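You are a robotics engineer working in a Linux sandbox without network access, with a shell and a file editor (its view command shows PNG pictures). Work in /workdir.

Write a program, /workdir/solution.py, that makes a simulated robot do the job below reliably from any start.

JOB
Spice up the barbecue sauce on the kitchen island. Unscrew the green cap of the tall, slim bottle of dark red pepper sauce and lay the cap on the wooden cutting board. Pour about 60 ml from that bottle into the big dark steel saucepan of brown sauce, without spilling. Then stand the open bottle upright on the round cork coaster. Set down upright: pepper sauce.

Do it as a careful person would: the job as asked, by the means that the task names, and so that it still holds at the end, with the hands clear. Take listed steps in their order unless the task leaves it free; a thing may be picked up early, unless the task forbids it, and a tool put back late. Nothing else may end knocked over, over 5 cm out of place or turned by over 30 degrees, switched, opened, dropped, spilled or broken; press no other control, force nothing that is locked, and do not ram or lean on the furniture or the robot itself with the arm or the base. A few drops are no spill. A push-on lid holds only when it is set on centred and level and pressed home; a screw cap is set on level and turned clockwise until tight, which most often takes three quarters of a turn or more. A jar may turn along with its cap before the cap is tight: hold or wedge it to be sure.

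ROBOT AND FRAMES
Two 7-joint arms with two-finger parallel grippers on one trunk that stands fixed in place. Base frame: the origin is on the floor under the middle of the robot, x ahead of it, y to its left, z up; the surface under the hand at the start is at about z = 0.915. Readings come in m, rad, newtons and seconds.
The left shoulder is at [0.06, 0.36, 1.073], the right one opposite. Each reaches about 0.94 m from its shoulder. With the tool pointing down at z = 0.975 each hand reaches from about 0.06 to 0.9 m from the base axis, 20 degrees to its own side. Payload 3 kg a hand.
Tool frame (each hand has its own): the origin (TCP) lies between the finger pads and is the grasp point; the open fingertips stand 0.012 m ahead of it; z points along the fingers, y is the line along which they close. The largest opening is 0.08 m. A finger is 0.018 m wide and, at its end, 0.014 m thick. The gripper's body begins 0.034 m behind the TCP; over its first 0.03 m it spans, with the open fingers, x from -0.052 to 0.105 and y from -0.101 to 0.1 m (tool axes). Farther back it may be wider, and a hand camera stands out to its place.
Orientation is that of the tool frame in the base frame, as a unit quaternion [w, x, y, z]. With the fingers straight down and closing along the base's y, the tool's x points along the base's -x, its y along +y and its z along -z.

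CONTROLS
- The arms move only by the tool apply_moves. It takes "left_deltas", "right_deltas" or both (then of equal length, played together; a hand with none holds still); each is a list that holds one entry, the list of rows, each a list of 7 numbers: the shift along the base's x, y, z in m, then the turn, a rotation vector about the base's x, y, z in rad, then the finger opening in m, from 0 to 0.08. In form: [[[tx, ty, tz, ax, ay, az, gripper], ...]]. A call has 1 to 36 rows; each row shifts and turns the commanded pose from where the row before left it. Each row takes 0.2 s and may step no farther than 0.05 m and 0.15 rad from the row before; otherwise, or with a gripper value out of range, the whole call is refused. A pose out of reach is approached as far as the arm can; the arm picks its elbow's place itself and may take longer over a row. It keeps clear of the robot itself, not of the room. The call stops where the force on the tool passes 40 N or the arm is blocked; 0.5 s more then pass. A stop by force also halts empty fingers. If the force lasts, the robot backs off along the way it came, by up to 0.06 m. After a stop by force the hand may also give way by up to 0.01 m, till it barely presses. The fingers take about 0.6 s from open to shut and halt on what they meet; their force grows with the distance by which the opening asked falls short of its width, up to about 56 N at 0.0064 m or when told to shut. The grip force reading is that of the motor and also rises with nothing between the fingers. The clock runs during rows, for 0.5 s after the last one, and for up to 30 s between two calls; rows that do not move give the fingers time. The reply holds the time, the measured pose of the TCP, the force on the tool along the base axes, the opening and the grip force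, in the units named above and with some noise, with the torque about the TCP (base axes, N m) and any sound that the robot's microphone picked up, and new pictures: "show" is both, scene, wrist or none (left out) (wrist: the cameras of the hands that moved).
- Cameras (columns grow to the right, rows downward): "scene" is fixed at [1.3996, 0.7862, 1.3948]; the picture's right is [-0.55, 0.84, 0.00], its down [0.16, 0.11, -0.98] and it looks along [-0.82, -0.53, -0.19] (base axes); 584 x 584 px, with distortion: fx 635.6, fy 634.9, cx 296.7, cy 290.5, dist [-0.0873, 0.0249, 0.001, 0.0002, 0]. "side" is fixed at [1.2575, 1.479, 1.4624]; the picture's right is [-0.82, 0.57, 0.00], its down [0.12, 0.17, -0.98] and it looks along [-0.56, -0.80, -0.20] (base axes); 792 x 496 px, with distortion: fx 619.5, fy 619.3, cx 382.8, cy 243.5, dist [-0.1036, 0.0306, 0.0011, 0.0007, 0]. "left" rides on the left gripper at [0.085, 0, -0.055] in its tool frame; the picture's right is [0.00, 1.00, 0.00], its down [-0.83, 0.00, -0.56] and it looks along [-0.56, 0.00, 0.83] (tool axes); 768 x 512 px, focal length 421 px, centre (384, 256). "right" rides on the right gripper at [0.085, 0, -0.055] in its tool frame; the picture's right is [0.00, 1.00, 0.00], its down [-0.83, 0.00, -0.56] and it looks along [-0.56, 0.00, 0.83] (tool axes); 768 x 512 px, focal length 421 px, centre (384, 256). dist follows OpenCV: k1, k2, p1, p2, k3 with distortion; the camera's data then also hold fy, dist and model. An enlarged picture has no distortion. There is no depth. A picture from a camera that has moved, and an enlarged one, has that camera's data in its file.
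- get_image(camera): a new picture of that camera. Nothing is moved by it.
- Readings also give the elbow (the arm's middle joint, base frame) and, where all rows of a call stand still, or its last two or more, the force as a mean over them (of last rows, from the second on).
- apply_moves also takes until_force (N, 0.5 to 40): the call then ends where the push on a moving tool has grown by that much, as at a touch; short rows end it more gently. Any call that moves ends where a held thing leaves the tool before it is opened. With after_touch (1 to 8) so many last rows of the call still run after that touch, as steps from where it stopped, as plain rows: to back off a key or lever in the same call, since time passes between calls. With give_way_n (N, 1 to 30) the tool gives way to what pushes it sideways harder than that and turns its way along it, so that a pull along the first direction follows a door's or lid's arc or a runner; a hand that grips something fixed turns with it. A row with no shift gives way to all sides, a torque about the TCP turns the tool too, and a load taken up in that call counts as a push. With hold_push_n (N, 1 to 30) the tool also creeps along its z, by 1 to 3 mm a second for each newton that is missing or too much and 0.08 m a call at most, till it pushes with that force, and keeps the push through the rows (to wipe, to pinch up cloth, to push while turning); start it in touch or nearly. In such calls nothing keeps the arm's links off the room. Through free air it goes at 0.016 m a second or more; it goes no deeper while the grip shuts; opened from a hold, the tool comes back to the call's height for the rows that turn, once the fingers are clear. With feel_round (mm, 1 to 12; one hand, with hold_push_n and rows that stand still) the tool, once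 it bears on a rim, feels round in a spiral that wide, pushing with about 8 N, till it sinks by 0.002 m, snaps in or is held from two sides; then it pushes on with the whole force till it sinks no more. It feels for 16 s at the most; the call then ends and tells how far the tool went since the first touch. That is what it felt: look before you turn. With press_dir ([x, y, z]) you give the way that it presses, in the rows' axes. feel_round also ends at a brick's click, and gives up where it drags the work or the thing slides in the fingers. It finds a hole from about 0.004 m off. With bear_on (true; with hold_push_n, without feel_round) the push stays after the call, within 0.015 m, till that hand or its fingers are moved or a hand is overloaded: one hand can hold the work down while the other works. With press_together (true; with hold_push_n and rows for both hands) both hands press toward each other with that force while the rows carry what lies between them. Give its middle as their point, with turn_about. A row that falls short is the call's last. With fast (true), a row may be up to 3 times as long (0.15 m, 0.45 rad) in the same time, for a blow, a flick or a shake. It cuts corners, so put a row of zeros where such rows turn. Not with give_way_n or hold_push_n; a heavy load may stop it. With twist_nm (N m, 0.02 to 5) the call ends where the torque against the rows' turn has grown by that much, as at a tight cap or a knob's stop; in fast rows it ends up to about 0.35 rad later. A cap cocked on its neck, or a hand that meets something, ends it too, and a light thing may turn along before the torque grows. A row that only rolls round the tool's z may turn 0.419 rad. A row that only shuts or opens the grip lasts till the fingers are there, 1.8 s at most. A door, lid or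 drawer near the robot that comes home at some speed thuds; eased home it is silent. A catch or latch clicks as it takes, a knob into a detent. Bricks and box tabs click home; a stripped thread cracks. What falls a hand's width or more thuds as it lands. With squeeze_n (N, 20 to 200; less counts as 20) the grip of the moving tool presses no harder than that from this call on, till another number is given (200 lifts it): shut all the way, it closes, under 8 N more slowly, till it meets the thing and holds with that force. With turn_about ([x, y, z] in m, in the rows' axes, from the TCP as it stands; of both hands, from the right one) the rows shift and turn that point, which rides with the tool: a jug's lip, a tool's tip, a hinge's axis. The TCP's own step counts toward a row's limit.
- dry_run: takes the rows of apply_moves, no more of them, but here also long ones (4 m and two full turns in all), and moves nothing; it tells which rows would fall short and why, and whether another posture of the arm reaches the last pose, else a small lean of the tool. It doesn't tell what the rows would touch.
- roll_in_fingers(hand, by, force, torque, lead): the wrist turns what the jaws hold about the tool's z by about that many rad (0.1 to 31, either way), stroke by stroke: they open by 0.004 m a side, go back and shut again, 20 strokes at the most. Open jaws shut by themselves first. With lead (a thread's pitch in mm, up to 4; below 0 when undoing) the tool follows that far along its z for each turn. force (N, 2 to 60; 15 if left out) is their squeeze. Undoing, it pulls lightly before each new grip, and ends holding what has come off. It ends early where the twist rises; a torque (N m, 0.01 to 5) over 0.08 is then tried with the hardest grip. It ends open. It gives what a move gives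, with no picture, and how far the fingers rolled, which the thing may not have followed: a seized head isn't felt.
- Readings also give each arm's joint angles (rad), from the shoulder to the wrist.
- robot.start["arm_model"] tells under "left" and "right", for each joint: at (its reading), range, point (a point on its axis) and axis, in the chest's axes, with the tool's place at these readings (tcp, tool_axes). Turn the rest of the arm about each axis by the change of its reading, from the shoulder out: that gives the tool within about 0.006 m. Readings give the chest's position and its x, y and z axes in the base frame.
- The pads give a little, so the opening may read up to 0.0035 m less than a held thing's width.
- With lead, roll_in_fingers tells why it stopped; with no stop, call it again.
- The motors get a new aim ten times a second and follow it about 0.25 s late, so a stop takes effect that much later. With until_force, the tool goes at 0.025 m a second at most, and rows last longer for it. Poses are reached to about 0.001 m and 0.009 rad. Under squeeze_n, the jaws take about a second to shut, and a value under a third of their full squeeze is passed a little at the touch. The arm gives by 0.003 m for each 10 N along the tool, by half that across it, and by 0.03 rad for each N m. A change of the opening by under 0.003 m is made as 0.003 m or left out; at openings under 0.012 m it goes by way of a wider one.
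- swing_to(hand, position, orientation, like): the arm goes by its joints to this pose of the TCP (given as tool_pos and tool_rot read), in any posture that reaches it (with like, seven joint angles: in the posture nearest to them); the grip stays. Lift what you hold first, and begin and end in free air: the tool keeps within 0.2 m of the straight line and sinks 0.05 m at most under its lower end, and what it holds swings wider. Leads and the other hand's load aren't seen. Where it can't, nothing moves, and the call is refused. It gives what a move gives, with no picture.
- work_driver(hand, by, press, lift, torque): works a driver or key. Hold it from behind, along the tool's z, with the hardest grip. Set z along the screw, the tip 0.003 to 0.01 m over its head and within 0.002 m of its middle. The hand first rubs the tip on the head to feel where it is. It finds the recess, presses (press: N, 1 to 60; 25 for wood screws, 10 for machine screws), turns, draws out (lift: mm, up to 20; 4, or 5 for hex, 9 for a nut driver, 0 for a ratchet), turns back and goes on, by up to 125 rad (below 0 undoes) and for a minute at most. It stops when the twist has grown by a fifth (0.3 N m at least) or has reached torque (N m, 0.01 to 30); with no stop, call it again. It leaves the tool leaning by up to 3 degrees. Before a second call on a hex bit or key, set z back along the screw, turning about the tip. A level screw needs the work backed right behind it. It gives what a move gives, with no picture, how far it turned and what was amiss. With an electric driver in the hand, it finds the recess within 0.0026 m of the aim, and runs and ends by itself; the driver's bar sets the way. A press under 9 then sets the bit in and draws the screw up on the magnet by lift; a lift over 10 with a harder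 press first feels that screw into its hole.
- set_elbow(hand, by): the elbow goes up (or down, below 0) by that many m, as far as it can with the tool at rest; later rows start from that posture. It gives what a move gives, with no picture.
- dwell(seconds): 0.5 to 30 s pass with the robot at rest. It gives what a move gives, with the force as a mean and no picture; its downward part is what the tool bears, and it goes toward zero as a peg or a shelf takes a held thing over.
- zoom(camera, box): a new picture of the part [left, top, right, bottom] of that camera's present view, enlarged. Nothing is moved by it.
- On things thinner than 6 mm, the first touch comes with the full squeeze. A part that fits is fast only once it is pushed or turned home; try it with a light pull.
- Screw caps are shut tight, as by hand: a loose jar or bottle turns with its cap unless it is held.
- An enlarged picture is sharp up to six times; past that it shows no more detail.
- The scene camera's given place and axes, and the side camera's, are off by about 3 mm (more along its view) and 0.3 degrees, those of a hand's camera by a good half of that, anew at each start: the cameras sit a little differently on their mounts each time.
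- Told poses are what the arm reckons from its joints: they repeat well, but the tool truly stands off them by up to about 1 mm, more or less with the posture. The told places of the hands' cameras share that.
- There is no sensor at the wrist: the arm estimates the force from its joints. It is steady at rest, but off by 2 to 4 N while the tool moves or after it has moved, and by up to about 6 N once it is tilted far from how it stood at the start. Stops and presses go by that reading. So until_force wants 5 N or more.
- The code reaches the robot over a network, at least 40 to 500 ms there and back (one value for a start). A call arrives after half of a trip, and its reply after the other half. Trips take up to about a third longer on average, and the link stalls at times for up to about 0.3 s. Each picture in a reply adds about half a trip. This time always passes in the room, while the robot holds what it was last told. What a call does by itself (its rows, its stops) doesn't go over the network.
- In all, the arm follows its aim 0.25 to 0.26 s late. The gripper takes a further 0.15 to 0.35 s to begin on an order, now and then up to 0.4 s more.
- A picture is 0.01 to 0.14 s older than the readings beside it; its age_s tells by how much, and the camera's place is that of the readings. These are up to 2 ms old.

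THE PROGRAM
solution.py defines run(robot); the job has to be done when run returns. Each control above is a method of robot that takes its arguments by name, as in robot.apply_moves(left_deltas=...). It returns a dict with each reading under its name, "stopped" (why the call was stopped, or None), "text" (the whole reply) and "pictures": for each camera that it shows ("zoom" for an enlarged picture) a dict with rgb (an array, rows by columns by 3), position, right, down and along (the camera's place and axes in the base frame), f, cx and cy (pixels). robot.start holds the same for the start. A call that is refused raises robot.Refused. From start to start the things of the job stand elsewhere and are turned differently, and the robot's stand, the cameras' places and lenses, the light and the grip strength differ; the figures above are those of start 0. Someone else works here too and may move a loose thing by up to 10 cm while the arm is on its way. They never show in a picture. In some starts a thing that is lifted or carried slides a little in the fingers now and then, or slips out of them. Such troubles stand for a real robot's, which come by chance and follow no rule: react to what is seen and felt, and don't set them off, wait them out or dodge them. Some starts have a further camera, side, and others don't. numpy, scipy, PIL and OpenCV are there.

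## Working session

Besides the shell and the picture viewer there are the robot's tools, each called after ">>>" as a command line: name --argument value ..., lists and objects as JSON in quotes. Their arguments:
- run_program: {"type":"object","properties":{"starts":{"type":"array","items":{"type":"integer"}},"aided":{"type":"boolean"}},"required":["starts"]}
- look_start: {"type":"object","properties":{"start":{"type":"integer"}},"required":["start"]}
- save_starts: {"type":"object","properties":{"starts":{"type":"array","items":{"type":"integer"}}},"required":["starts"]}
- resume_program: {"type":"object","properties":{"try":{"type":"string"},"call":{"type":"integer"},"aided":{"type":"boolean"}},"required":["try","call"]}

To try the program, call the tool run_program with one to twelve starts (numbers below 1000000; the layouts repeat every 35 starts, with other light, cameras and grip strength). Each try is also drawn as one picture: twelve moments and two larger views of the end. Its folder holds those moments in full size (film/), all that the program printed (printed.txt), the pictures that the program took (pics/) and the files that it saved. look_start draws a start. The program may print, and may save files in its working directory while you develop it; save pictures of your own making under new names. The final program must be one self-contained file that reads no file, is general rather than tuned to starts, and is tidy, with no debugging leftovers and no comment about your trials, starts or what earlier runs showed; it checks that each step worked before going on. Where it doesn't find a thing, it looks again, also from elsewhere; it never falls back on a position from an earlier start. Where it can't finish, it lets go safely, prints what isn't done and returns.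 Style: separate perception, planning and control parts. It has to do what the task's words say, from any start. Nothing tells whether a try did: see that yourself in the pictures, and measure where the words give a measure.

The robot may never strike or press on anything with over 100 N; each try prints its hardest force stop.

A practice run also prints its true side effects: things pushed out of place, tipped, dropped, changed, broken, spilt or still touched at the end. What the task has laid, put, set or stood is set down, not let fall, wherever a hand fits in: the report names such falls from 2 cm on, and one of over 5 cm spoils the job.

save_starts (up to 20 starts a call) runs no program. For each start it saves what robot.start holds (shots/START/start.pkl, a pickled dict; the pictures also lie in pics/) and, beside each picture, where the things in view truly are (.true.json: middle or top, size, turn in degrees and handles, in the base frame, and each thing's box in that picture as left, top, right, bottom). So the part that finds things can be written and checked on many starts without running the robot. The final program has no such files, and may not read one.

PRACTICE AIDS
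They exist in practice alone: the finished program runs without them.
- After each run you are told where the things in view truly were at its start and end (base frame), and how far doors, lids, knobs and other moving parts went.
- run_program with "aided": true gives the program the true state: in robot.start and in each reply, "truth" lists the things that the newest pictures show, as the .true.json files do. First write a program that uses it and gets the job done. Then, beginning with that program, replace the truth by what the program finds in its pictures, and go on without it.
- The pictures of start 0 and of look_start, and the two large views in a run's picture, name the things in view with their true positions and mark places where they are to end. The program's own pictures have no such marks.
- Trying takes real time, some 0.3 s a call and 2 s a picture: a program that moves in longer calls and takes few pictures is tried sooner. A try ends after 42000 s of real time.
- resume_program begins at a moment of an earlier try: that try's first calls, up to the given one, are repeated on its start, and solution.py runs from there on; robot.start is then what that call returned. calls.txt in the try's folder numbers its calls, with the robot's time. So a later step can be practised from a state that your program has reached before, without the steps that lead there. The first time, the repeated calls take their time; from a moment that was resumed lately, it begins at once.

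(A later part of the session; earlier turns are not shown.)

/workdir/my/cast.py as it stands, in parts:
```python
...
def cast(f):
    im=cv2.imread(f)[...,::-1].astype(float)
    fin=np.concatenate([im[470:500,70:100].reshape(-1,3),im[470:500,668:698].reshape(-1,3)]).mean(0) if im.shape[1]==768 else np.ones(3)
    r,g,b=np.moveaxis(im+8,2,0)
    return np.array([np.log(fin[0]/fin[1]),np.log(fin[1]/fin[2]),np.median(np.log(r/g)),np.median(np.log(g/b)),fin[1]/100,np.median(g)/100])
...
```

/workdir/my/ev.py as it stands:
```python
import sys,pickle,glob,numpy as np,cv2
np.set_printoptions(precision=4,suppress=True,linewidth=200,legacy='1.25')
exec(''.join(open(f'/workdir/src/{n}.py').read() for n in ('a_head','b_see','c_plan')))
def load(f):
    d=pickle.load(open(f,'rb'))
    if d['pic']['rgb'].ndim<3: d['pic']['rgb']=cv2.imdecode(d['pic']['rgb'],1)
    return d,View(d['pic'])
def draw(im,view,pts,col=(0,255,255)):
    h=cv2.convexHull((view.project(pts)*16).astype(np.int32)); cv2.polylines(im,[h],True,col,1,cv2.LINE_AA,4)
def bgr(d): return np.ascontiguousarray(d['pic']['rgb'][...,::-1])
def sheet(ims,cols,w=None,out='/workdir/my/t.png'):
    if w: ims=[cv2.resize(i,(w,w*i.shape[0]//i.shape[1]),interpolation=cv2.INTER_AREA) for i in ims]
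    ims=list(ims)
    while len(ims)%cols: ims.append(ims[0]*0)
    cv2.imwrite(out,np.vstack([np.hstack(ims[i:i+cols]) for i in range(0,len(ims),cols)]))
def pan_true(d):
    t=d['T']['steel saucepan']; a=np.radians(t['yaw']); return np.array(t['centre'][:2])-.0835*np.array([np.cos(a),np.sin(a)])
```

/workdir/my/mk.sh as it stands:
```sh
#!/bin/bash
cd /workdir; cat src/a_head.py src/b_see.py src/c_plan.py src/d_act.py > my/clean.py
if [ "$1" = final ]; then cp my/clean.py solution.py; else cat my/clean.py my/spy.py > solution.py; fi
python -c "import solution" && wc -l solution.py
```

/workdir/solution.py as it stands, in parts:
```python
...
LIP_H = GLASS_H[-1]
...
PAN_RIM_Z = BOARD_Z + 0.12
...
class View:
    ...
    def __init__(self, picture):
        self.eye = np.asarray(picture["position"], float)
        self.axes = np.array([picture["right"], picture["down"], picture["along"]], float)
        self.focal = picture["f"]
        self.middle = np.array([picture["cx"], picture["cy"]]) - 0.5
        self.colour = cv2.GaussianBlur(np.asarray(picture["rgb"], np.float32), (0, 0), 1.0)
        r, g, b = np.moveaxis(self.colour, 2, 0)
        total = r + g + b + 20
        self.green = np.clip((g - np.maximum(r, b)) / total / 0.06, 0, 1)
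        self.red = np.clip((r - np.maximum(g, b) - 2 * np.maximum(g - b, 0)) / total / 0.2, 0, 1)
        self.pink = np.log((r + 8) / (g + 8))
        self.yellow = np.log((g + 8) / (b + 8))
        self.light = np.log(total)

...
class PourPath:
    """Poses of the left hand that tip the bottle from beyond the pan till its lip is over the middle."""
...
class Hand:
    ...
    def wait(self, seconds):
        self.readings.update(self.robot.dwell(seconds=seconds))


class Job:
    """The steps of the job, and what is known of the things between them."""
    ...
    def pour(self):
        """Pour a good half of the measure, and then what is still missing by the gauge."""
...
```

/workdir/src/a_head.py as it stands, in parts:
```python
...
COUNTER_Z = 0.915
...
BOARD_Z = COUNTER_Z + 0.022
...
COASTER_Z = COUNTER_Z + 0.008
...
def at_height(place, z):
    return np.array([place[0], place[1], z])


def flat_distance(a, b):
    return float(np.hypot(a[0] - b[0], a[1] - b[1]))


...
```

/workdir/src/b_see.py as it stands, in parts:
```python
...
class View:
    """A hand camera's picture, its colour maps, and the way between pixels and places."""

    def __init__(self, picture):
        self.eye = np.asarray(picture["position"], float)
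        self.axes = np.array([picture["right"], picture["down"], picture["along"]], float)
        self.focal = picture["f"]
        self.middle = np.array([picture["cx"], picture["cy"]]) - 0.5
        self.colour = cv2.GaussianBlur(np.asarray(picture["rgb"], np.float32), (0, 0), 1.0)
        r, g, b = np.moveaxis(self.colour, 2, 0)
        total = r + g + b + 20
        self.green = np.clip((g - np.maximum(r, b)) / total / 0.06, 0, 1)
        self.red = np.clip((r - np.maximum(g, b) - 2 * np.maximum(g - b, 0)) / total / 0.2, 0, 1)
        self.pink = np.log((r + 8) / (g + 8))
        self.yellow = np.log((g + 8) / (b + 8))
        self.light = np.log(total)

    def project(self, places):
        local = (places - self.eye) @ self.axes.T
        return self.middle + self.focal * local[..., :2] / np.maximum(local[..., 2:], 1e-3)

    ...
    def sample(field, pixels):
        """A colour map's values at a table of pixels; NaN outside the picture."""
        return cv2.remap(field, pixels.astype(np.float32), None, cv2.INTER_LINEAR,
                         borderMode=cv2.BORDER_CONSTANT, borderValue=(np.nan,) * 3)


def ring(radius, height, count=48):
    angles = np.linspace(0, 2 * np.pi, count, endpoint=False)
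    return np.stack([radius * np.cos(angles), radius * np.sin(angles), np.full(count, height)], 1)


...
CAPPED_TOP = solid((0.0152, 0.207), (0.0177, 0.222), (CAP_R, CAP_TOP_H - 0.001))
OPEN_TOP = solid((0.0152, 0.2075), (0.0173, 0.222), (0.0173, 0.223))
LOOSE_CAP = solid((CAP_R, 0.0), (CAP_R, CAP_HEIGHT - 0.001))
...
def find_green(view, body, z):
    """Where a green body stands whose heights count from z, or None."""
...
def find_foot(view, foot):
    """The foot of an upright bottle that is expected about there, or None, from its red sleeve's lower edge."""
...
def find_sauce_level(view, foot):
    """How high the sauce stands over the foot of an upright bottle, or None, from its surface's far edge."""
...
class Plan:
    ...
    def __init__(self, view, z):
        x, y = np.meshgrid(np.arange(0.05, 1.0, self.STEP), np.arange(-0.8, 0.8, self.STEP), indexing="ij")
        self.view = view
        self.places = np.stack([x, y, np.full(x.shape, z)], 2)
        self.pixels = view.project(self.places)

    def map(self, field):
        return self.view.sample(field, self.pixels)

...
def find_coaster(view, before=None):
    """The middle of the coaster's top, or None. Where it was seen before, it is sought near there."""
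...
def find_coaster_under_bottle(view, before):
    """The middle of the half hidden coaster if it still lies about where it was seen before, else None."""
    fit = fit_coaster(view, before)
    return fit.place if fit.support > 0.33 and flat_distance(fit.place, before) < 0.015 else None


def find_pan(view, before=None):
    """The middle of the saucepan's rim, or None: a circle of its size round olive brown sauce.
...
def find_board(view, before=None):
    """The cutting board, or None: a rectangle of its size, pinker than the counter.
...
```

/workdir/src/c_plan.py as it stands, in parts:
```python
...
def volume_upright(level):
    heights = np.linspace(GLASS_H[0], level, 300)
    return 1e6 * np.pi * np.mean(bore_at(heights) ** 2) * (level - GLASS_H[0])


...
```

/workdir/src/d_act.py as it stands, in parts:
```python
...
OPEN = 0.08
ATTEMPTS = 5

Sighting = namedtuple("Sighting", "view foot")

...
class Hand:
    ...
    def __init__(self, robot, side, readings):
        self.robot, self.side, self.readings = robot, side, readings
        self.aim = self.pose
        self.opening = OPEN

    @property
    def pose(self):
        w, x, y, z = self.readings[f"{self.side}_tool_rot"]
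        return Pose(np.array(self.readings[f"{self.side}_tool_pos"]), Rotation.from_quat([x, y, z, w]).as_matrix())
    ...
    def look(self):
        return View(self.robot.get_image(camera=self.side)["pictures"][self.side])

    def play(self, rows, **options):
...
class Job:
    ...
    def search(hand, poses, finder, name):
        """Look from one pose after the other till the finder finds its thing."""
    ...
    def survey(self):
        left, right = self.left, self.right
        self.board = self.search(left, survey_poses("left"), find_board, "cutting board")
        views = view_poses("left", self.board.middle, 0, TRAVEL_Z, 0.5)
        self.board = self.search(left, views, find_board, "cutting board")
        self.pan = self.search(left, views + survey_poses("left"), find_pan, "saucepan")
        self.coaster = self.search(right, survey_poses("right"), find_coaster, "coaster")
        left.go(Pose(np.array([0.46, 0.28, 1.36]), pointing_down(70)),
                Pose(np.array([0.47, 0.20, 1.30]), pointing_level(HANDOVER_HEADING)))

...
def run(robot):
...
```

View /workdir/my/t_cast669.png

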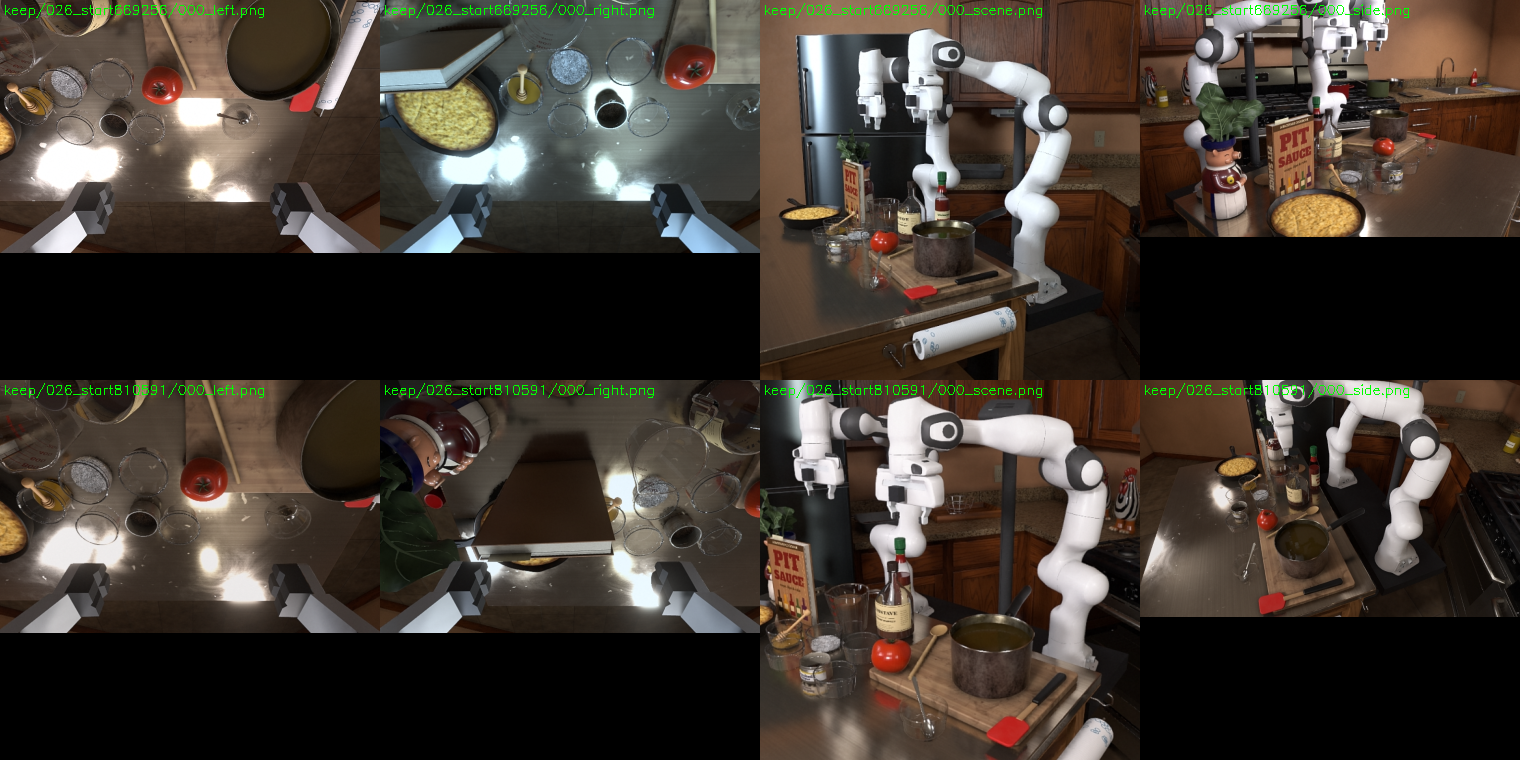

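>>> save_starts --starts '[900001,900002,900003,900004,900005,900006,900007,900008,900009,900010,900011,900012,900013,900014,900015,900016,900017,900018,900019,900020]'

```text
shots/900001: start.pkl, pics/000_scene.true.json, pics/000_right.true.json, pics/000_left.true.json, pics/000_side.true.json
shots/900002: start.pkl, pics/000_scene.true.json, pics/000_right.true.json, pics/000_left.true.json, pics/000_side.true.json
shots/900003: start.pkl, pics/000_scene.true.json, pics/000_right.true.json, pics/000_left.true.json, pics/000_side.true.json
shots/900004: start.pkl, pics/000_scene.true.json, pics/000_right.true.json, pics/000_left.true.json, pics/000_side.true.json
shots/900005: start.pkl, pics/000_scene.true.json, pics/000_right.true.json, pics/000_left.true.json, pics/000_side.true.json
shots/900006: start.pkl, pics/000_scene.true.json, pics/000_right.true.json, pics/000_left.true.json, pics/000_side.true.json
shots/900007: start.pkl, pics/000_scene.true.json, pics/000_right.true.json, pics/000_left.true.json, pics/000_side.true.json
shots/900008: start.pkl, pics/000_scene.true.json, pics/000_right.true.json, pics/000_left.true.json, pics/000_side.true.json
shots/900009: start.pkl, pics/000_scene.true.json, pics/000_right.true.json, pics/000_left.true.json, pics/000_side.true.json
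shots/900010: start.pkl, pics/000_scene.true.json, pics/000_right.true.json, pics/000_left.true.json, pics/000_side.true.json
shots/900011: start.pkl, pics/000_scene.true.json, pics/000_right.true.json, pics/000_left.true.json, pics/000_side.true.json
shots/900012: start.pkl, pics/000_scene.true.json, pics/000_right.true.json, pics/000_left.true.json, pics/000_side.true.json
shots/900013: start.pkl, pics/000_scene.true.json, pics/000_right.true.json, pics/000_left.true.json, pics/000_side.true.json
shots/900014: start.pkl, pics/000_scene.true.json, pics/000_right.true.json, pics/000_left.true.json, pics/000_side.true.json
shots/900015: start.pkl, pics/000_scene.true.json, pics/000_right.true.json, pics/000_left.true.json, pics/000_side.true.json
shots/900016: start.pkl, pics/000_scene.true.json, pics/000_right.true.json, pics/000_left.true.json, pics/000_side.true.json
shots/900017: start.pkl, pics/000_scene.true.json, pics/000_right.true.json, pics/000_left.true.json, pics/000_side.true.json
shots/900018: start.pkl, pics/000_scene.true.json, pics/000_right.true.json, pics/000_left.true.json, pics/000_side.true.json
shots/900019: start.pkl, pics/000_scene.true.json, pics/000_right.true.json, pics/000_left.true.json, pics/000_side.true.json
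shots/900020: start.pkl, pics/000_scene.true.json, pics/000_right.true.json, pics/000_left.true.json, pics/000_side.true.json
```

```bash
cd /workdir; cat > my/cast2.py <<'E'
import glob,numpy as np,sys
sys.path.insert(0,'my'); from cast import cast
fs=sorted(glob.glob('shots/*/pics/000_[lr]*t.png')+glob.glob('my/keep/*/000_[lr]*t.png')); R=np.array([cast(f) for f in fs])
print(len(fs)); print(np.percentile(R,[0,2,10,50,90,98,100],axis=0))
m=np.median(R,0)
for f,r in zip(fs,R):
    if abs(r[:2]-m[:2]).max()>.1 or r[4]>2.2 or r[5]<.4: print(f,r)
E
python my/cast2.py
```

```text
130
[[-0.23 -0.16 -0.07  0.04  0.78  0.47]
 [-0.04 -0.06  0.12  0.14  0.86  0.54]
 [-0.02 -0.04  0.14  0.16  1.01  0.57]
 [ 0.02 -0.01  0.17  0.2   1.31  0.66]
 [ 0.06  0.02  0.22  0.23  1.59  0.75]
 [ 0.08  0.04  0.23  0.25  1.69  0.8 ]
 [ 0.09  0.04  0.24  0.29  1.82  0.88]]
my/keep/026_start669256/000_right.png [-0.23 -0.16 -0.07  0.04  1.51  0.88]
```

```bash
cd /workdir && python - <<'E'
s=open('src/b_see.py').read()
s=s.replace("    def __init__(self, picture):\n        self.eye","    def __init__(self, picture, gains=1.0):\n        self.eye")
s=s.replace('''cv2.GaussianBlur(np.asarray(picture["rgb"], np.float32), (0, 0), 1.0)''','''cv2.GaussianBlur(np.multiply(picture["rgb"], gains, dtype=np.float32), (0, 0), 1.0)''')
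s=s.replace('''def ring(radius, height, count=48):''','''def white_balance(view, whites):
    """The gains that take out a camera's colour cast, from places in a view that are white."""
    white = view.sample(cv2.blur(view.colour, (25, 25)), view.project(whites)[None]).mean((0, 1))
    return white.mean() / white


def ring(radius, height, count=48):''')
open('src/b_see.py','w').write(s)
s=open('src/d_act.py').read()
s=s.replace('''ATTEMPTS = 5
''','''ATTEMPTS = 5
OPEN_FINGER_SIDES = np.array([[0.0105, -0.052, -0.016], [0.0105, 0.052, -0.016]])
''')
s=s.replace('''        self.opening = OPEN

    @property
    def pose''','''        self.opening = OPEN
        self.gains = 1.0

    @property
    def pose''')
s=s.replace('''        return View(self.robot.get_image(camera=self.side)["pictures"][self.side])
''','''        return View(self.robot.get_image(camera=self.side)["pictures"][self.side], self.gains)

    def balance_camera(self):
        place, axes = self.pose
        self.gains *= white_balance(self.look(), place + OPEN_FINGER_SIDES @ axes.T)
''')
s=s.replace('''        left, right = self.left, self.right
        self.board = self.search(left, survey_poses''','''        left, right = self.left, self.right
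        left.balance_camera()
        right.balance_camera()
        self.board = self.search(left, survey_poses''')
open('src/d_act.py','w').write(s)
E
cat > my/t32.py <<'E'
# all finders on logged pictures: raw / balanced / cast+balanced
exec(open('/workdir/my/ev.py').read())
import os,re
from multiprocessing import Pool
cv2.setNumThreads(1)
SIDES=np.array([[0.0105,-0.052,-0.016],[0.0105,0.052,-0.016]])
CASTS={'raw':None,'wb':np.ones(3),'blue':np.exp([-.25,0,.15]),'warm':np.exp([.2,0,-.2])}
def tint(p,c): p=dict(p); p['rgb']=np.clip(np.round(p['rgb']*c),0,255).astype(np.uint8); return p
def gains(start,cam,c):
    s=pickle.load(open(f'shots/{start}/start.pkl','rb')); w,x,y,z=s[cam+'_tool_rot']
    return white_balance(View(tint(s['pictures'][cam],c)),np.array(s[cam+'_tool_pos'])+SIDES@Rotation.from_quat([x,y,z,w]).as_matrix().T)
def one(run):
    start=int(run.split('start')[1]); out=[]
    G={(k,cam):gains(start,cam,c) for k,c in CASTS.items() if c is not None for cam in('left','right')}
    seen=set()
    for f in sorted(glob.glob(run+'/d_*.pkl')):
        d,_=load(f); who=os.path.basename(f)[5:-4]; cam=d['cam']; T=d['T']; p,R=d['pose'][cam]
        if 'cork coaster' not in T and cam=='right': continue
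        b=np.array(T['pepper sauce bottle']['centre'])
        jobs=[]
        if who=='survey' and cam=='left': jobs=[('pan0',lambda v:find_pan(v),pan_true(d))] if 'd_03' in f else [('board',lambda v:(find_board(v) or [None])[0],T['wooden cutting board']['centre'])] if 'd_01' in f else []
        elif who=='survey': jobs=[('coaster',find_coaster,T['cork coaster']['centre'])]
        elif who=='lift_bottle' or who.startswith('lift_bottle.grip') and p[2]>1.17: jobs=[('capped',lambda v:find_green(v,CAPPED_TOP,COUNTER_Z),b)]
        elif 'gauge' in who:
            def g(v):
                foot=find_foot(v,at_height(p,b[2]-.1265)); l=None if foot is None else find_sauce_level(v,foot)
                return None if l is None else np.array([volume_upright(l)/1e3,0])
            jobs=[('gauge',g,None)]
        elif who=='pass_to_right' and cam=='right': jobs=[('neck',lambda v:find_green(v,OPEN_TOP,b[2]-.1265),b)]
        elif 'lower_onto' in who: c=at_height(T['cork coaster']['centre'],COASTER_Z); jobs=[('coaster2',lambda v:find_coaster(v,c),c)] if p[2]>1.3 else [('under',lambda v:find_coaster_under_bottle(v,c+[.002,.002,0]),c)]
        elif who=='stand_bottle': jobs=[('standing',lambda v:find_green(v,OPEN_TOP,COASTER_Z),b)]
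        elif who=='lay_cap' and d['width']['right']>.07: jobs=[('loose',lambda v:find_green(v,LOOSE_CAP,BOARD_Z),T['cap']['centre'])]
        for name,fn,true in jobs:
            r=[fn(View(d['pic']) if c is None else View(tint(d['pic'],c),G[k,cam])) for k,c in CASTS.items()]
            if true is None: true=r[0] if r[0] is not None else [0,0]
            out.append((name,f,[np.nan if x is None else flat_distance(x,true)*1e3 for x in r]))
    return out
runs=[r for r in sorted(glob.glob('runs/01[234]*')) if int(r.split('start')[1])<35]
with Pool(os.cpu_count()) as P: O=sum(P.map(one,runs,1),[])
np.set_printoptions(precision=1)
for n in sorted({o[0] for o in O}):
    E=np.array([o[2] for o in O if o[0]==n]); print(n.ljust(9),len(E),'miss',np.isnan(E).sum(0),'mean',np.nanmean(E,0),'max',np.nanmax(E,0))
for o in [o for o in O if np.isnan(o[2]).any()][:15]: print(o[0],o[1][5:45],np.array(o[2]))
E
nproc; time timeout 570 python my/t32.py
```

```text
2
board     25 miss [0 0 0 0] mean [4.1 4.1 4.1 4.1] max [12.2 12.2 12.2 12.2]
capped    75 miss [0 0 0 0] mean [1.5 1.5 1.5 1.5] max [4.3 4.3 4.3 4.3]
coaster   25 miss [0 0 0 0] mean [1.8 1.8 1.8 1.8] max [4.1 4.  4.1 4.1]
coaster2  57 miss [30 30 30 30] mean [1.8 1.9 1.8 1.9] max [5.9 5.9 5.9 5.9]
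gauge     97 miss [6 6 6 6] mean [0.  0.1 0.1 0.1] max [0.  1.2 1.2 1.2]
loose     23 miss [0 0 0 0] mean [1.8 1.8 1.8 1.8] max [3.4 3.4 3.4 3.4]
neck      23 miss [0 0 0 0] mean [1.6 1.6 1.6 1.6] max [4. 4. 4. 4.]
pan0      25 miss [0 0 0 0] mean [2.9 2.9 2.9 2.9] max [6.1 6.1 6.1 6.1]
standing  21 miss [0 0 0 0] mean [1.4 1.4 1.4 1.4] max [4.4 4.4 4.4 4.4]
under     47 miss [0 0 0 0] mean [1.7 1.7 1.7 1.7] max [3.5 3.5 3.5 3.5]
coaster2 012_start14/d_26_stand_bottle.lower_onto [nan nan nan nan]
coaster2 012_start14/d_27_stand_bottle.lower_onto [nan nan nan nan]
coaster2 012_start14/d_28_stand_bottle.lower_onto [nan nan nan nan]
coaster2 012_start15/d_26_stand_bottle.lower_onto [nan nan nan nan]
coaster2 012_start15/d_27_stand_bottle.lower_onto [nan nan nan nan]
coaster2 012_start15/d_28_stand_bottle.lower_onto [nan nan nan nan]
gauge 012_start16/d_10_unscrew_cap.foot_in_lef [nan nan nan nan]
gauge 012_start16/d_11_unscrew_cap.foot_in_lef [nan nan nan nan]
gauge 012_start16/d_12_unscrew_cap.foot_in_lef [nan nan nan nan]
gauge 012_start17/d_10_unscrew_cap.foot_in_lef [nan nan nan nan]
gauge 012_start17/d_11_unscrew_cap.foot_in_lef [nan nan nan nan]
gauge 012_start17/d_12_unscrew_cap.foot_in_lef [nan nan nan nan]
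coaster2 012_start18/d_26_stand_bottle.lower_onto [nan nan nan nan]
coaster2 012_start18/d_27_stand_bottle.lower_onto [nan nan nan nan]
coaster2 012_start18/d_28_stand_bottle.lower_onto [nan nan nan nan]
real	2m23.571s
user	4m4.835s
sys	0m31.183s
```

```bash
cd /workdir && cat > my/check.py <<'E'
# sheet per run: cap after laying | last pan view | level before | level after | end
exec(open('/workdir/my/ev.py').read())
import json
def loadp(f):
    p=json.load(open(f[:-4]+'.json')); p['rgb']=cv2.imread(f)[...,::-1]; return p,View(p)
ims=[]
for run in sorted(glob.glob(sys.argv[1])):
    fs=[f for f in sorted(glob.glob(run+'/pics/*.png')) if '/000_' not in f]
    J={f:json.load(open(f[:-4]+'.json')) for f in fs}
    g=[f for f in fs if 'left' in f and J[f]['along'][2]>-.7 and J[f]['position'][1]>.2]
    if not g: continue
    cap=[f for f in fs if 'right' in f and f<g[0] and J[f]['position'][2]<1.22 and J[f]['position'][1]>.02][-1]
    lastpan=[f for f in fs if 'right' in f and f<g[-1]][-2]
    row=[]
    for f in (cap,lastpan,g[0],g[-1],fs[-1]): row.append(cv2.imread(f))
    cv2.putText(row[0],run.split('start')[1],(10,50),0,1.6,(0,255,255),4); ims+=row
sheet(ims,5,270,sys.argv[2])
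E
python my/check.py 'runs/026*' my/check026.png; my/mk.sh final; cp solution.py my/final_b.py; python - <<'E'
import sys,json,cv2,glob,numpy as np
sys.path.insert(0,'/workdir'); import solution as S
def lp(f): p=json.load(open(f[:-4]+'.json')); p['rgb']=cv2.imread(f)[...,::-1]; return p
p=lp('/workdir/my/keep/026_start669256/000_right.png'); C=np.array([[0,1,0],[-.83,0,-.56],[-.56,0,.83]]); A=np.array([p['right'],p['down'],p['along']]).T@C
g=S.white_balance(S.View(p),p['position']+(S.OPEN_FINGER_SIDES-S.CAMERA_IN_TOOL)@A.T); print(g)
for f in sorted(glob.glob('/workdir/my/keep/026_start669256/01?_right.png')): print(S.find_coaster(S.View(lp(f),g)))
E
```

```text
971 solution.py
[1.2479621 0.9887067 0.8422675]
[ 0.32924483 -0.29515763  0.92299891]
[ 0.33049021 -0.29485546  0.92299841]
[ 0.33041353 -0.29462452  0.9229985 ]
[ 0.33009749 -0.2957871   0.92299876]
```

View /workdir/my/check026.png

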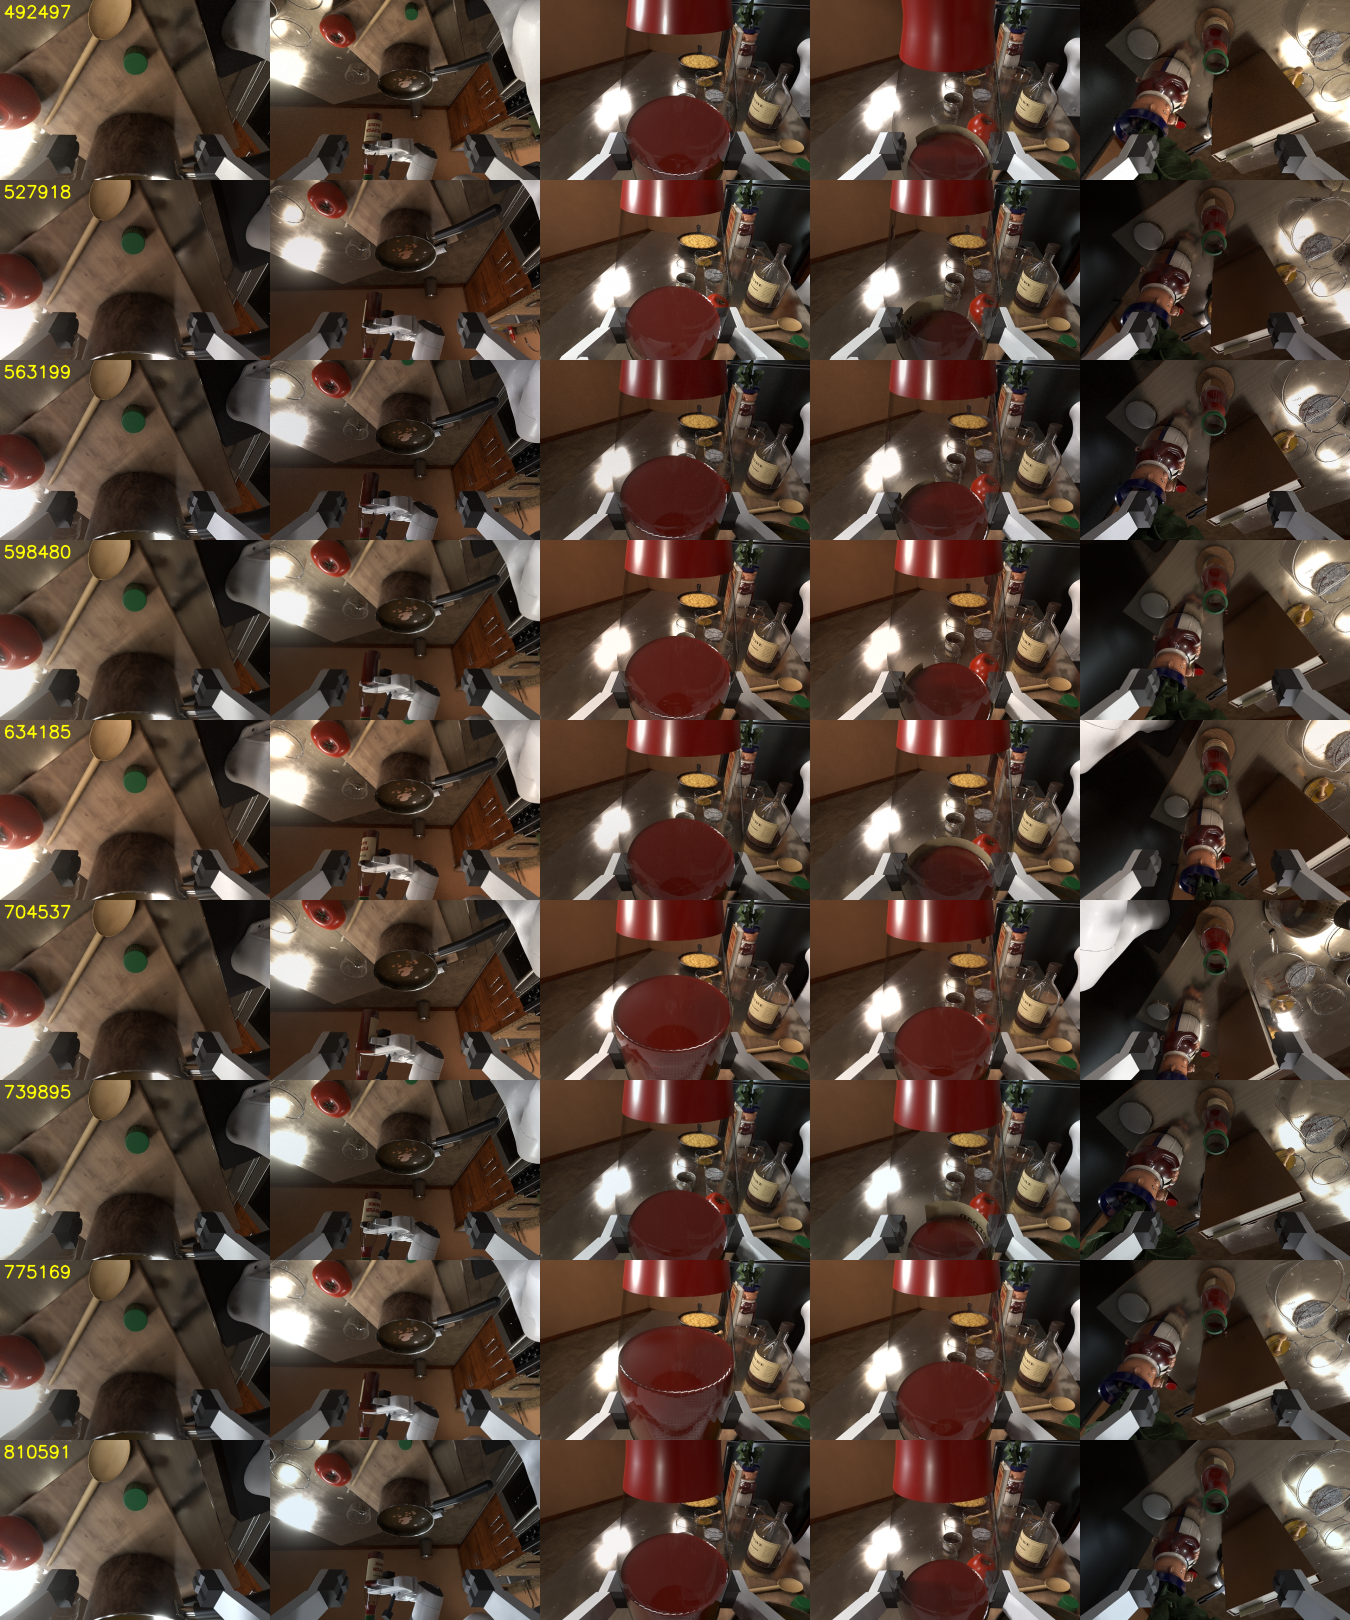

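```bash
cd /workdir; cp my/final_b.py solution.py; cat >> solution.py <<'E'


def run(robot):
    global find_pan
    job = Job(robot); job.left.opening = 0
    job.pan = np.array([0.66, 0.45, PAN_RIM_Z])
    find_pan = lambda view, before=None: before
    job.look_for_pan = lambda: PourPath(job.pan, LIP_H - job.left_grip_h)
    job.pour()
    job.left.wait(3)
E
```

```text
(no output)
```

>>> resume_program --try "014_start4144" --call 44 --aided true

```text
start 4144: the program ran to its end; ended at 148 s after 16 calls; force stops 0; side effects: spilled 66 ml or g; pepper sauce is still touched; something was spilt; picture: runs/028_start4144/film.png
truly, at the start (base frame, m): pepper sauce bottle middle [0.264, -0.182, 1.041], turned 104.0 degrees; wooden cutting board middle [0.438, 0.299, 0.926], turned 90.0 degrees; steel saucepan middle [0.353, 0.333, 1.011], turned -169.0 degrees; cork coaster middle [0.339, -0.333, 0.919], turned -16.0 degrees; lid middle [0.363, -0.037, 1.127], turned 94.0 degrees; banded bunch of collard greens middle [0.413, -0.539, 1.115], turned 90.0 degrees; lid middle [0.264, -0.182, 1.156], turned 104.0 degrees; whiskey bottle middle [0.363, -0.037, 1.025], turned 94.0 degrees; cookbook middle [0.488, -0.363, 1.052], turned 93.0 degrees; first chapters of the cookbook middle [0.496, -0.362, 1.046], turned to 0.0 degrees (shut 0.0, open 165.0); cookbook cover middle [0.501, -0.361, 1.047], turned to 0.0 degrees (shut 0.0, open 175.0); glass measuring jug middle [0.411, -0.16, 0.978], turned 95.0 degrees; tomato middle [0.541, 0.121, 0.97]; empty ramekin middle [0.532, -0.004, 0.941], turned 90.0 degrees; wooden spoon middle [0.426, 0.143, 0.944], turned -157.0 degrees; pig-shaped vase middle [0.387, -0.56, 1.03],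 turned 128.0 degrees
truly, at the end (base frame, m): pepper sauce bottle middle [0.785, 0.554, 1.258], turned 171.0 degrees; wooden cutting board middle [0.438, 0.299, 0.926], turned 90.0 degrees; steel saucepan middle [0.353, 0.333, 1.011], turned -169.0 degrees; cork coaster middle [0.339, -0.333, 0.919], turned -16.0 degrees; lid middle [0.363, -0.037, 1.127], turned 94.0 degrees; whiskey bottle middle [0.363, -0.037, 1.025], turned 94.0 degrees; lid middle [0.325, 0.164, 0.952], turned -19.0 degrees; wooden spoon middle [0.426, 0.143, 0.944], turned -157.0 degrees; teaspoon middle [0.641, 0.307, 0.955], turned -124.0 degrees; mustard ramekin middle [0.656, 0.327, 0.941], turned 90.0 degrees; tomato middle [0.541, 0.121, 0.97]; red spatula middle [0.478, 0.49, 0.944], turned 180.0 degrees
truly, parts that move: first chapters of the cookbook turns from 0 (shut) to 165 (open) degrees: 0 at the start, 0 to 0 on the way, 0 at the end; cookbook cover turns from 0 (shut) to 175 (open) degrees: 0 at the start, 0 to 0 on the way, 0 at the end
Poured 59 ml.
```

```bash
cd /workdir && cp my/final_b.py solution.py && tail -22 solution.py
```

```text
            self.put_down(self.home, pointing_down(), CARRY_GRIP_H)
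        left.grip(OPEN)
        right.grip(OPEN)


def run(robot):
    job = Job(robot)
    to_do = [("unscrew the cap", [job.survey, job.lift_bottle, job.pass_to_left, job.unscrew_cap]),
             ("lay the cap on the board", [job.lay_cap]),
             ("pour the sauce", [job.pour]),
             ("stand the bottle on the coaster", [job.pass_to_right, job.stand_bottle])]
    try:
        while to_do:
            for step in to_do[0][1]:
                step()
            del to_do[0]
    except (Stuck, robot.Refused) as why:
        print(f"Stopped: {why}. Not done: {', '.join(name for name, _ in to_do)}.")
        try:
            job.let_go()
        except (Stuck, robot.Refused) as why:
            print(f"Still holding on, so as to drop nothing: {why}.")
```

```bash
cd /workdir && ls && ls runs | tail -40 && cat my/mk.sh && wc -l src/*.py solution.py && cmp solution.py my/final_b.py
```

```text
my
pics
runs
shots
solution.py
src
start0
014_start32
014_start33
014_start34
014_start4144
014_start5180
014_start6217
014_start7250
015_start4144
016_start4144
017_start4144
018_start4144
019_start4144
020_start4144
021_start4144
022_start4144
023_start4144
024_start4144
025_start105036
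025_start140107
025_start175248
025_start210389
025_start245460
025_start280601
025_start316022
025_start351303
025_start386654
025_start421725
025_start457216
025_start70000
026_start492497
026_start527918
026_start563199
026_start598480
026_start634185
026_start669256
026_start704537
026_start739895
026_start775169
026_start810591
028_start4144
#!/bin/bash
cd /workdir; cat src/a_head.py src/b_see.py src/c_plan.py src/d_act.py > my/clean.py
if [ "$1" = final ]; then cp my/clean.py solution.py; else cat my/clean.py my/spy.py > solution.py; fi
python -c "import solution" && wc -l solution.py
   65 src/a_head.py
  311 src/b_see.py
  187 src/c_plan.py
  408 src/d_act.py
  971 solution.py
 1942 total
```

```bash
cd /workdir && cat src/a_head.py src/c_plan.py
```

```text
"""Pour a measure of pepper sauce into the saucepan.

The right hand lifts the bottle by its cap and the left takes it by the body. The right unscrews
the cap and lays it on the board. The left pours in portions and reads the sauce level through the
glass between them. The right then takes the bottle by the neck and stands it on the coaster.

Lengths are in metres, angles in degrees, volumes in millilitres; places are in the base frame.
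"""
from collections import namedtuple

import cv2
import numpy as np
from scipy.optimize import brentq, least_squares
from scipy.signal import fftconvolve
from scipy.spatial.transform import Rotation

# ======================================================================================
# What is known of the job and its things
# ======================================================================================

PORTION = 60.0
UP = np.array([0.0, 0.0, 1.0])
COUNTER_Z = 0.915
SHOULDER = {"left": np.array([0.06, 0.36, 1.073]), "right": np.array([0.06, -0.36, 1.073])}
FARTHEST_MOVED = 0.11

# The bottle: heights above its foot, and the glass's outer radius at them.
GLASS_H = np.array([0.002, 0.138, 0.146, 0.160, 0.179, 0.190, 0.196, 0.253])
GLASS_R = np.array([0.0291, 0.0291, 0.0279, 0.0242, 0.0183, 0.0154, 0.0148, 0.0148])
GLASS_WALL = 0.0021
LIP_H = GLASS_H[-1]
SLEEVE_H = 0.181
CAP_R = 0.0175
CAP_TOP_H = 0.256
CAP_HEIGHT = 0.030
BODY_R, NECK_R = GLASS_R[0], GLASS_R[-1]

BOARD_SIZE = np.array([0.306, 0.433])
BOARD_Z = COUNTER_Z + 0.022
PAN_R = 0.096
PAN_RIM_Z = BOARD_Z + 0.12
COASTER_R = 0.05
COASTER_Z = COUNTER_Z + 0.008


def turn(axis, degrees):
    return Rotation.from_rotvec(np.radians(degrees) * np.asarray(axis, float)).as_matrix()


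def unit(vector):
    return vector / np.linalg.norm(vector)


def at_height(place, z):
    return np.array([place[0], place[1], z])


def flat_distance(a, b):
    return float(np.hypot(a[0] - b[0], a[1] - b[1]))


def bore_at(height):
    return np.interp(height, GLASS_H, GLASS_R) - GLASS_WALL




# ======================================================================================
# Planning
# ======================================================================================

Pose = namedtuple("Pose", "place axes")

CAMERA_IN_TOOL = np.array([0.085, 0.0, -0.055])
CAMERA_LEAN = 34.0
TRAVEL_Z = 1.40
HANDOVER = np.array([0.38, -0.05, TRAVEL_Z])
HANDOVER_HEADING = -110.0
CARRY_GRIP_H = 0.230
CAP_GRIP_H = 0.241
BODY_GRIP_H = 0.104
NECK_GRIP_H = 0.228
LOOSE_CAP_GRIP_H = CAP_GRIP_H - (CAP_TOP_H - CAP_HEIGHT)


def pointing_down(yaw=0.0, pitch=0.0):
    """Tool axes with the fingers down and the camera facing the yaw; pitch tips its view downward."""
    return turn(UP, yaw) @ turn([0, 1, 0], 180 + pitch)


def pointing_level(heading, roll=0.0):
    """Tool axes with the fingers level along the heading and, before the roll, the camera on top."""
    return turn(UP, heading) @ turn([0, 1, 0], 90) @ turn(UP, 180 + roll)


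LEFT_ASIDE = Pose(np.array([0.56, 0.45, 1.27]), pointing_level(-75))


def bearing(origin, target):
    return float(np.degrees(np.arctan2(target[1] - origin[1], target[0] - origin[0])))


def stretch(side, pose):
    """How far the wrist's centre is from the shoulder in a pose."""
    fingers = pose.axes[:, 2]
    flange = pose.place - 0.21 * fingers - SHOULDER[side]
    return np.linalg.norm(flange - 0.088 * unit(flange - (flange @ fingers) * fingers))


def within_reach(side, pose):
    """The pose, drawn in toward the shoulder as far as the arm needs to reach it with ease."""
    step = 0.005 * unit(at_height(SHOULDER[side] - pose.place, 0))
    while stretch(side, pose) > 0.685:
        pose = Pose(pose.place + step, pose.axes)
    return pose


def survey_poses(side):
    """Poses high over the counter from which a hand's camera covers its side of the island."""
    places = {"right": [(0.33, -0.12), (0.42, -0.30), (0.30, -0.36), (0.42, -0.02)],
              "left": [(0.40, 0.28), (0.50, 0.36), (0.33, 0.45), (0.45, 0.20)]}[side]
    return [within_reach(side, Pose(at_height(place, TRAVEL_Z), pointing_down(0, 20))) for place in places]


def view_poses(side, target, yaw, z, farthest):
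    """Poses that keep a target clear of the fingers in the picture: the best one, and others beside it.

    The hand comes as nearly over the target as it can without going farther out from its shoulder.
    """
    share = min(1.0, farthest / flat_distance(SHOULDER[side], target))
    place = at_height(SHOULDER[side] + share * (target - SHOULDER[side]), z)
    pitch = 0.0
    for _ in range(3):
        sight = (target - place - pointing_down(yaw, pitch) @ CAMERA_IN_TOOL) @ turn(UP, yaw)
        pitch = np.clip(CAMERA_LEAN - 6 - np.degrees(np.arctan2(sight[0], -sight[2])), -25, 22)
    return [within_reach(side, Pose(place + turn(UP, yaw) @ [-back, left, 0], pointing_down(yaw, pitch)))
            for back, left in ((0.0, 0.0), (0.0, -0.08), (0.05, 0.06), (0.12, 0.0))]


def rows_between(start, end, opening, pace, spin):
    shift = end.place - start.place
    rotation = Rotation.from_matrix(end.axes @ start.axes.T).as_rotvec()
    count = int(np.ceil(max(np.linalg.norm(shift) / pace, np.degrees(np.linalg.norm(rotation)) / spin, 1)))
    return [[*(shift / count).tolist(), *(rotation / count).tolist(), opening]] * count


def room_at(places, room, spot):
    """How far from a spot the board is bare."""
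    return np.max(room - np.linalg.norm(places - spot, axis=1), initial=0.0)


def choose_cap_spot(places, room, pan):
    """A bare place on the board with room for the fingers, away from the pan and near the right arm."""
    from_pan = np.linalg.norm((places - pan)[:, :2], axis=1)
    from_arm = np.linalg.norm((places - SHOULDER["right"])[:, :2], axis=1)
    merit = 4 * np.minimum(room, 0.036) + 2 * np.minimum(from_pan, 0.2) - 0.3 * from_arm
    usable = (room > CAP_R + 0.006) & (from_pan > 0.16)
    return places[np.where(usable, merit, -np.inf).argmax()] if usable.any() else None


def cap_laying_axes(spot, pan):
    """The hand broadside to the pan, leaning back as far as the arm needs to reach the spot."""
    outward = bearing(SHOULDER["right"], spot)
    yaw = np.clip(bearing(spot, pan), outward - 30, outward + 30)
    lean = np.degrees(max(0.0, flat_distance(SHOULDER["right"], spot) - 0.765) / 0.207)
    return turn(turn(UP, outward)[:, 1], -lean) @ pointing_down(yaw)


def coaster_axes(coaster):
    """The hand turned so that it passes between the tall things round the coaster."""
    return pointing_down(np.interp(flat_distance(SHOULDER["right"], coaster), [0.22, 0.3], [-55, -30]))


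def coaster_view_poses(coaster):
    """Poses from which the coaster shows beside the bottle that hangs from the hand."""
    places = [[max(coaster[0] - back, 0.26), coaster[1] + left, TRAVEL_Z]
              for back, left in ((0.03, 0.20), (0.08, 0.29), (0.0, 0.13), (0.12, 0.20))]
    return [Pose(np.array(place), pointing_down()) for place in places]


def way_down(place, axes):
    """The right hand's poses from the travel height to just over the tall things at a place."""
    return [within_reach("right", Pose(at_height(place, z), axes)) for z in (TRAVEL_Z, TRAVEL_Z - 0.05)]


def way_up(pose):
    """The right hand's poses from a pose up to the travel height."""
    return [over for over in reversed(way_down(*pose)) if over.place[2] > pose.place[2]]


def stripping_strokes(grip, aside):
    """Poses that stroke the open hand along the upright bottle, to strip off a finger that clings to it."""
    return [Pose(grip.place + side * grip.axes[:, 1] + rise * UP, grip.axes)
            for side in (aside, -aside) for rise in (-0.010, 0.005)]


class PourPath:
    """Poses of the left hand that tip the bottle from beyond the pan till its lip is over the middle."""

    def __init__(self, pan, lip_from_grip):
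        for self.heading in range(-75, -20, 5):
            self.place = pan + turn(UP, self.heading)[:, 1] * (lip_from_grip + 0.016)
            wrist = self.place - 0.207 * turn(UP, self.heading)[:, 0]
            if flat_distance(SHOULDER["left"], wrist) < 0.70:
                break

    def pose(self, tilt):
        over_rim = np.interp(tilt, [0, 50, 78], [0.183, 0.133, 0.078])
        return Pose(self.place + over_rim * UP, pointing_level(self.heading, tilt))


def volume_upright(level):
    heights = np.linspace(GLASS_H[0], level, 300)
    return 1e6 * np.pi * np.mean(bore_at(heights) ** 2) * (level - GLASS_H[0])


def volume_tilted(tilt):
    """What the bottle holds at a tilt when the sauce just reaches its lip."""
    heights = np.linspace(GLASS_H[0], LIP_H, 300)
    bore = bore_at(heights)
    wet = np.clip(((LIP_H - heights) / np.tan(np.radians(tilt)) - bore[-1]) / bore, -1, 1)
    areas = bore ** 2 * (np.arcsin(wet) + wet * np.sqrt(1 - wet ** 2) + np.pi / 2)
    return 1e6 * areas.mean() * (LIP_H - GLASS_H[0])


def brink(volume):
    """The tilt at which this much sauce reaches the lip."""
    volume = np.clip(volume, volume_tilted(95), volume_tilted(50))
    return brentq(lambda tilt: volume_tilted(tilt) - volume, 30, 110)


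class Flow:
    """How the thick sauce runs in one portion.

    It starts to run a little past the brink, and in the time of a portion a share of what the bottle
    can't hold at that tilt runs out. That lag is corrected by each portion that is measured.
    """

    SHARE = 0.65

    def __init__(self):
        self.lag = 1.7

    def tilts(self, volume, amount):
        """The tilt in each row of a portion: up from short of the brink, a hold, and back."""
        start, most = brink(volume), brink(volume - amount / self.SHARE) + self.lag
        return [start - 9, start - 6, *np.linspace(start - 4, most, 6), *[most] * 14,
                *np.linspace(most, start - 8, 5)[1:], *[start - 8] * 5]

    def learn(self, volume, wanted, poured):
        miss = brink(volume - wanted / self.SHARE) - brink(volume - poured / self.SHARE)
        self.lag += np.clip(0.7 * miss, -0.6, 0.6)
```

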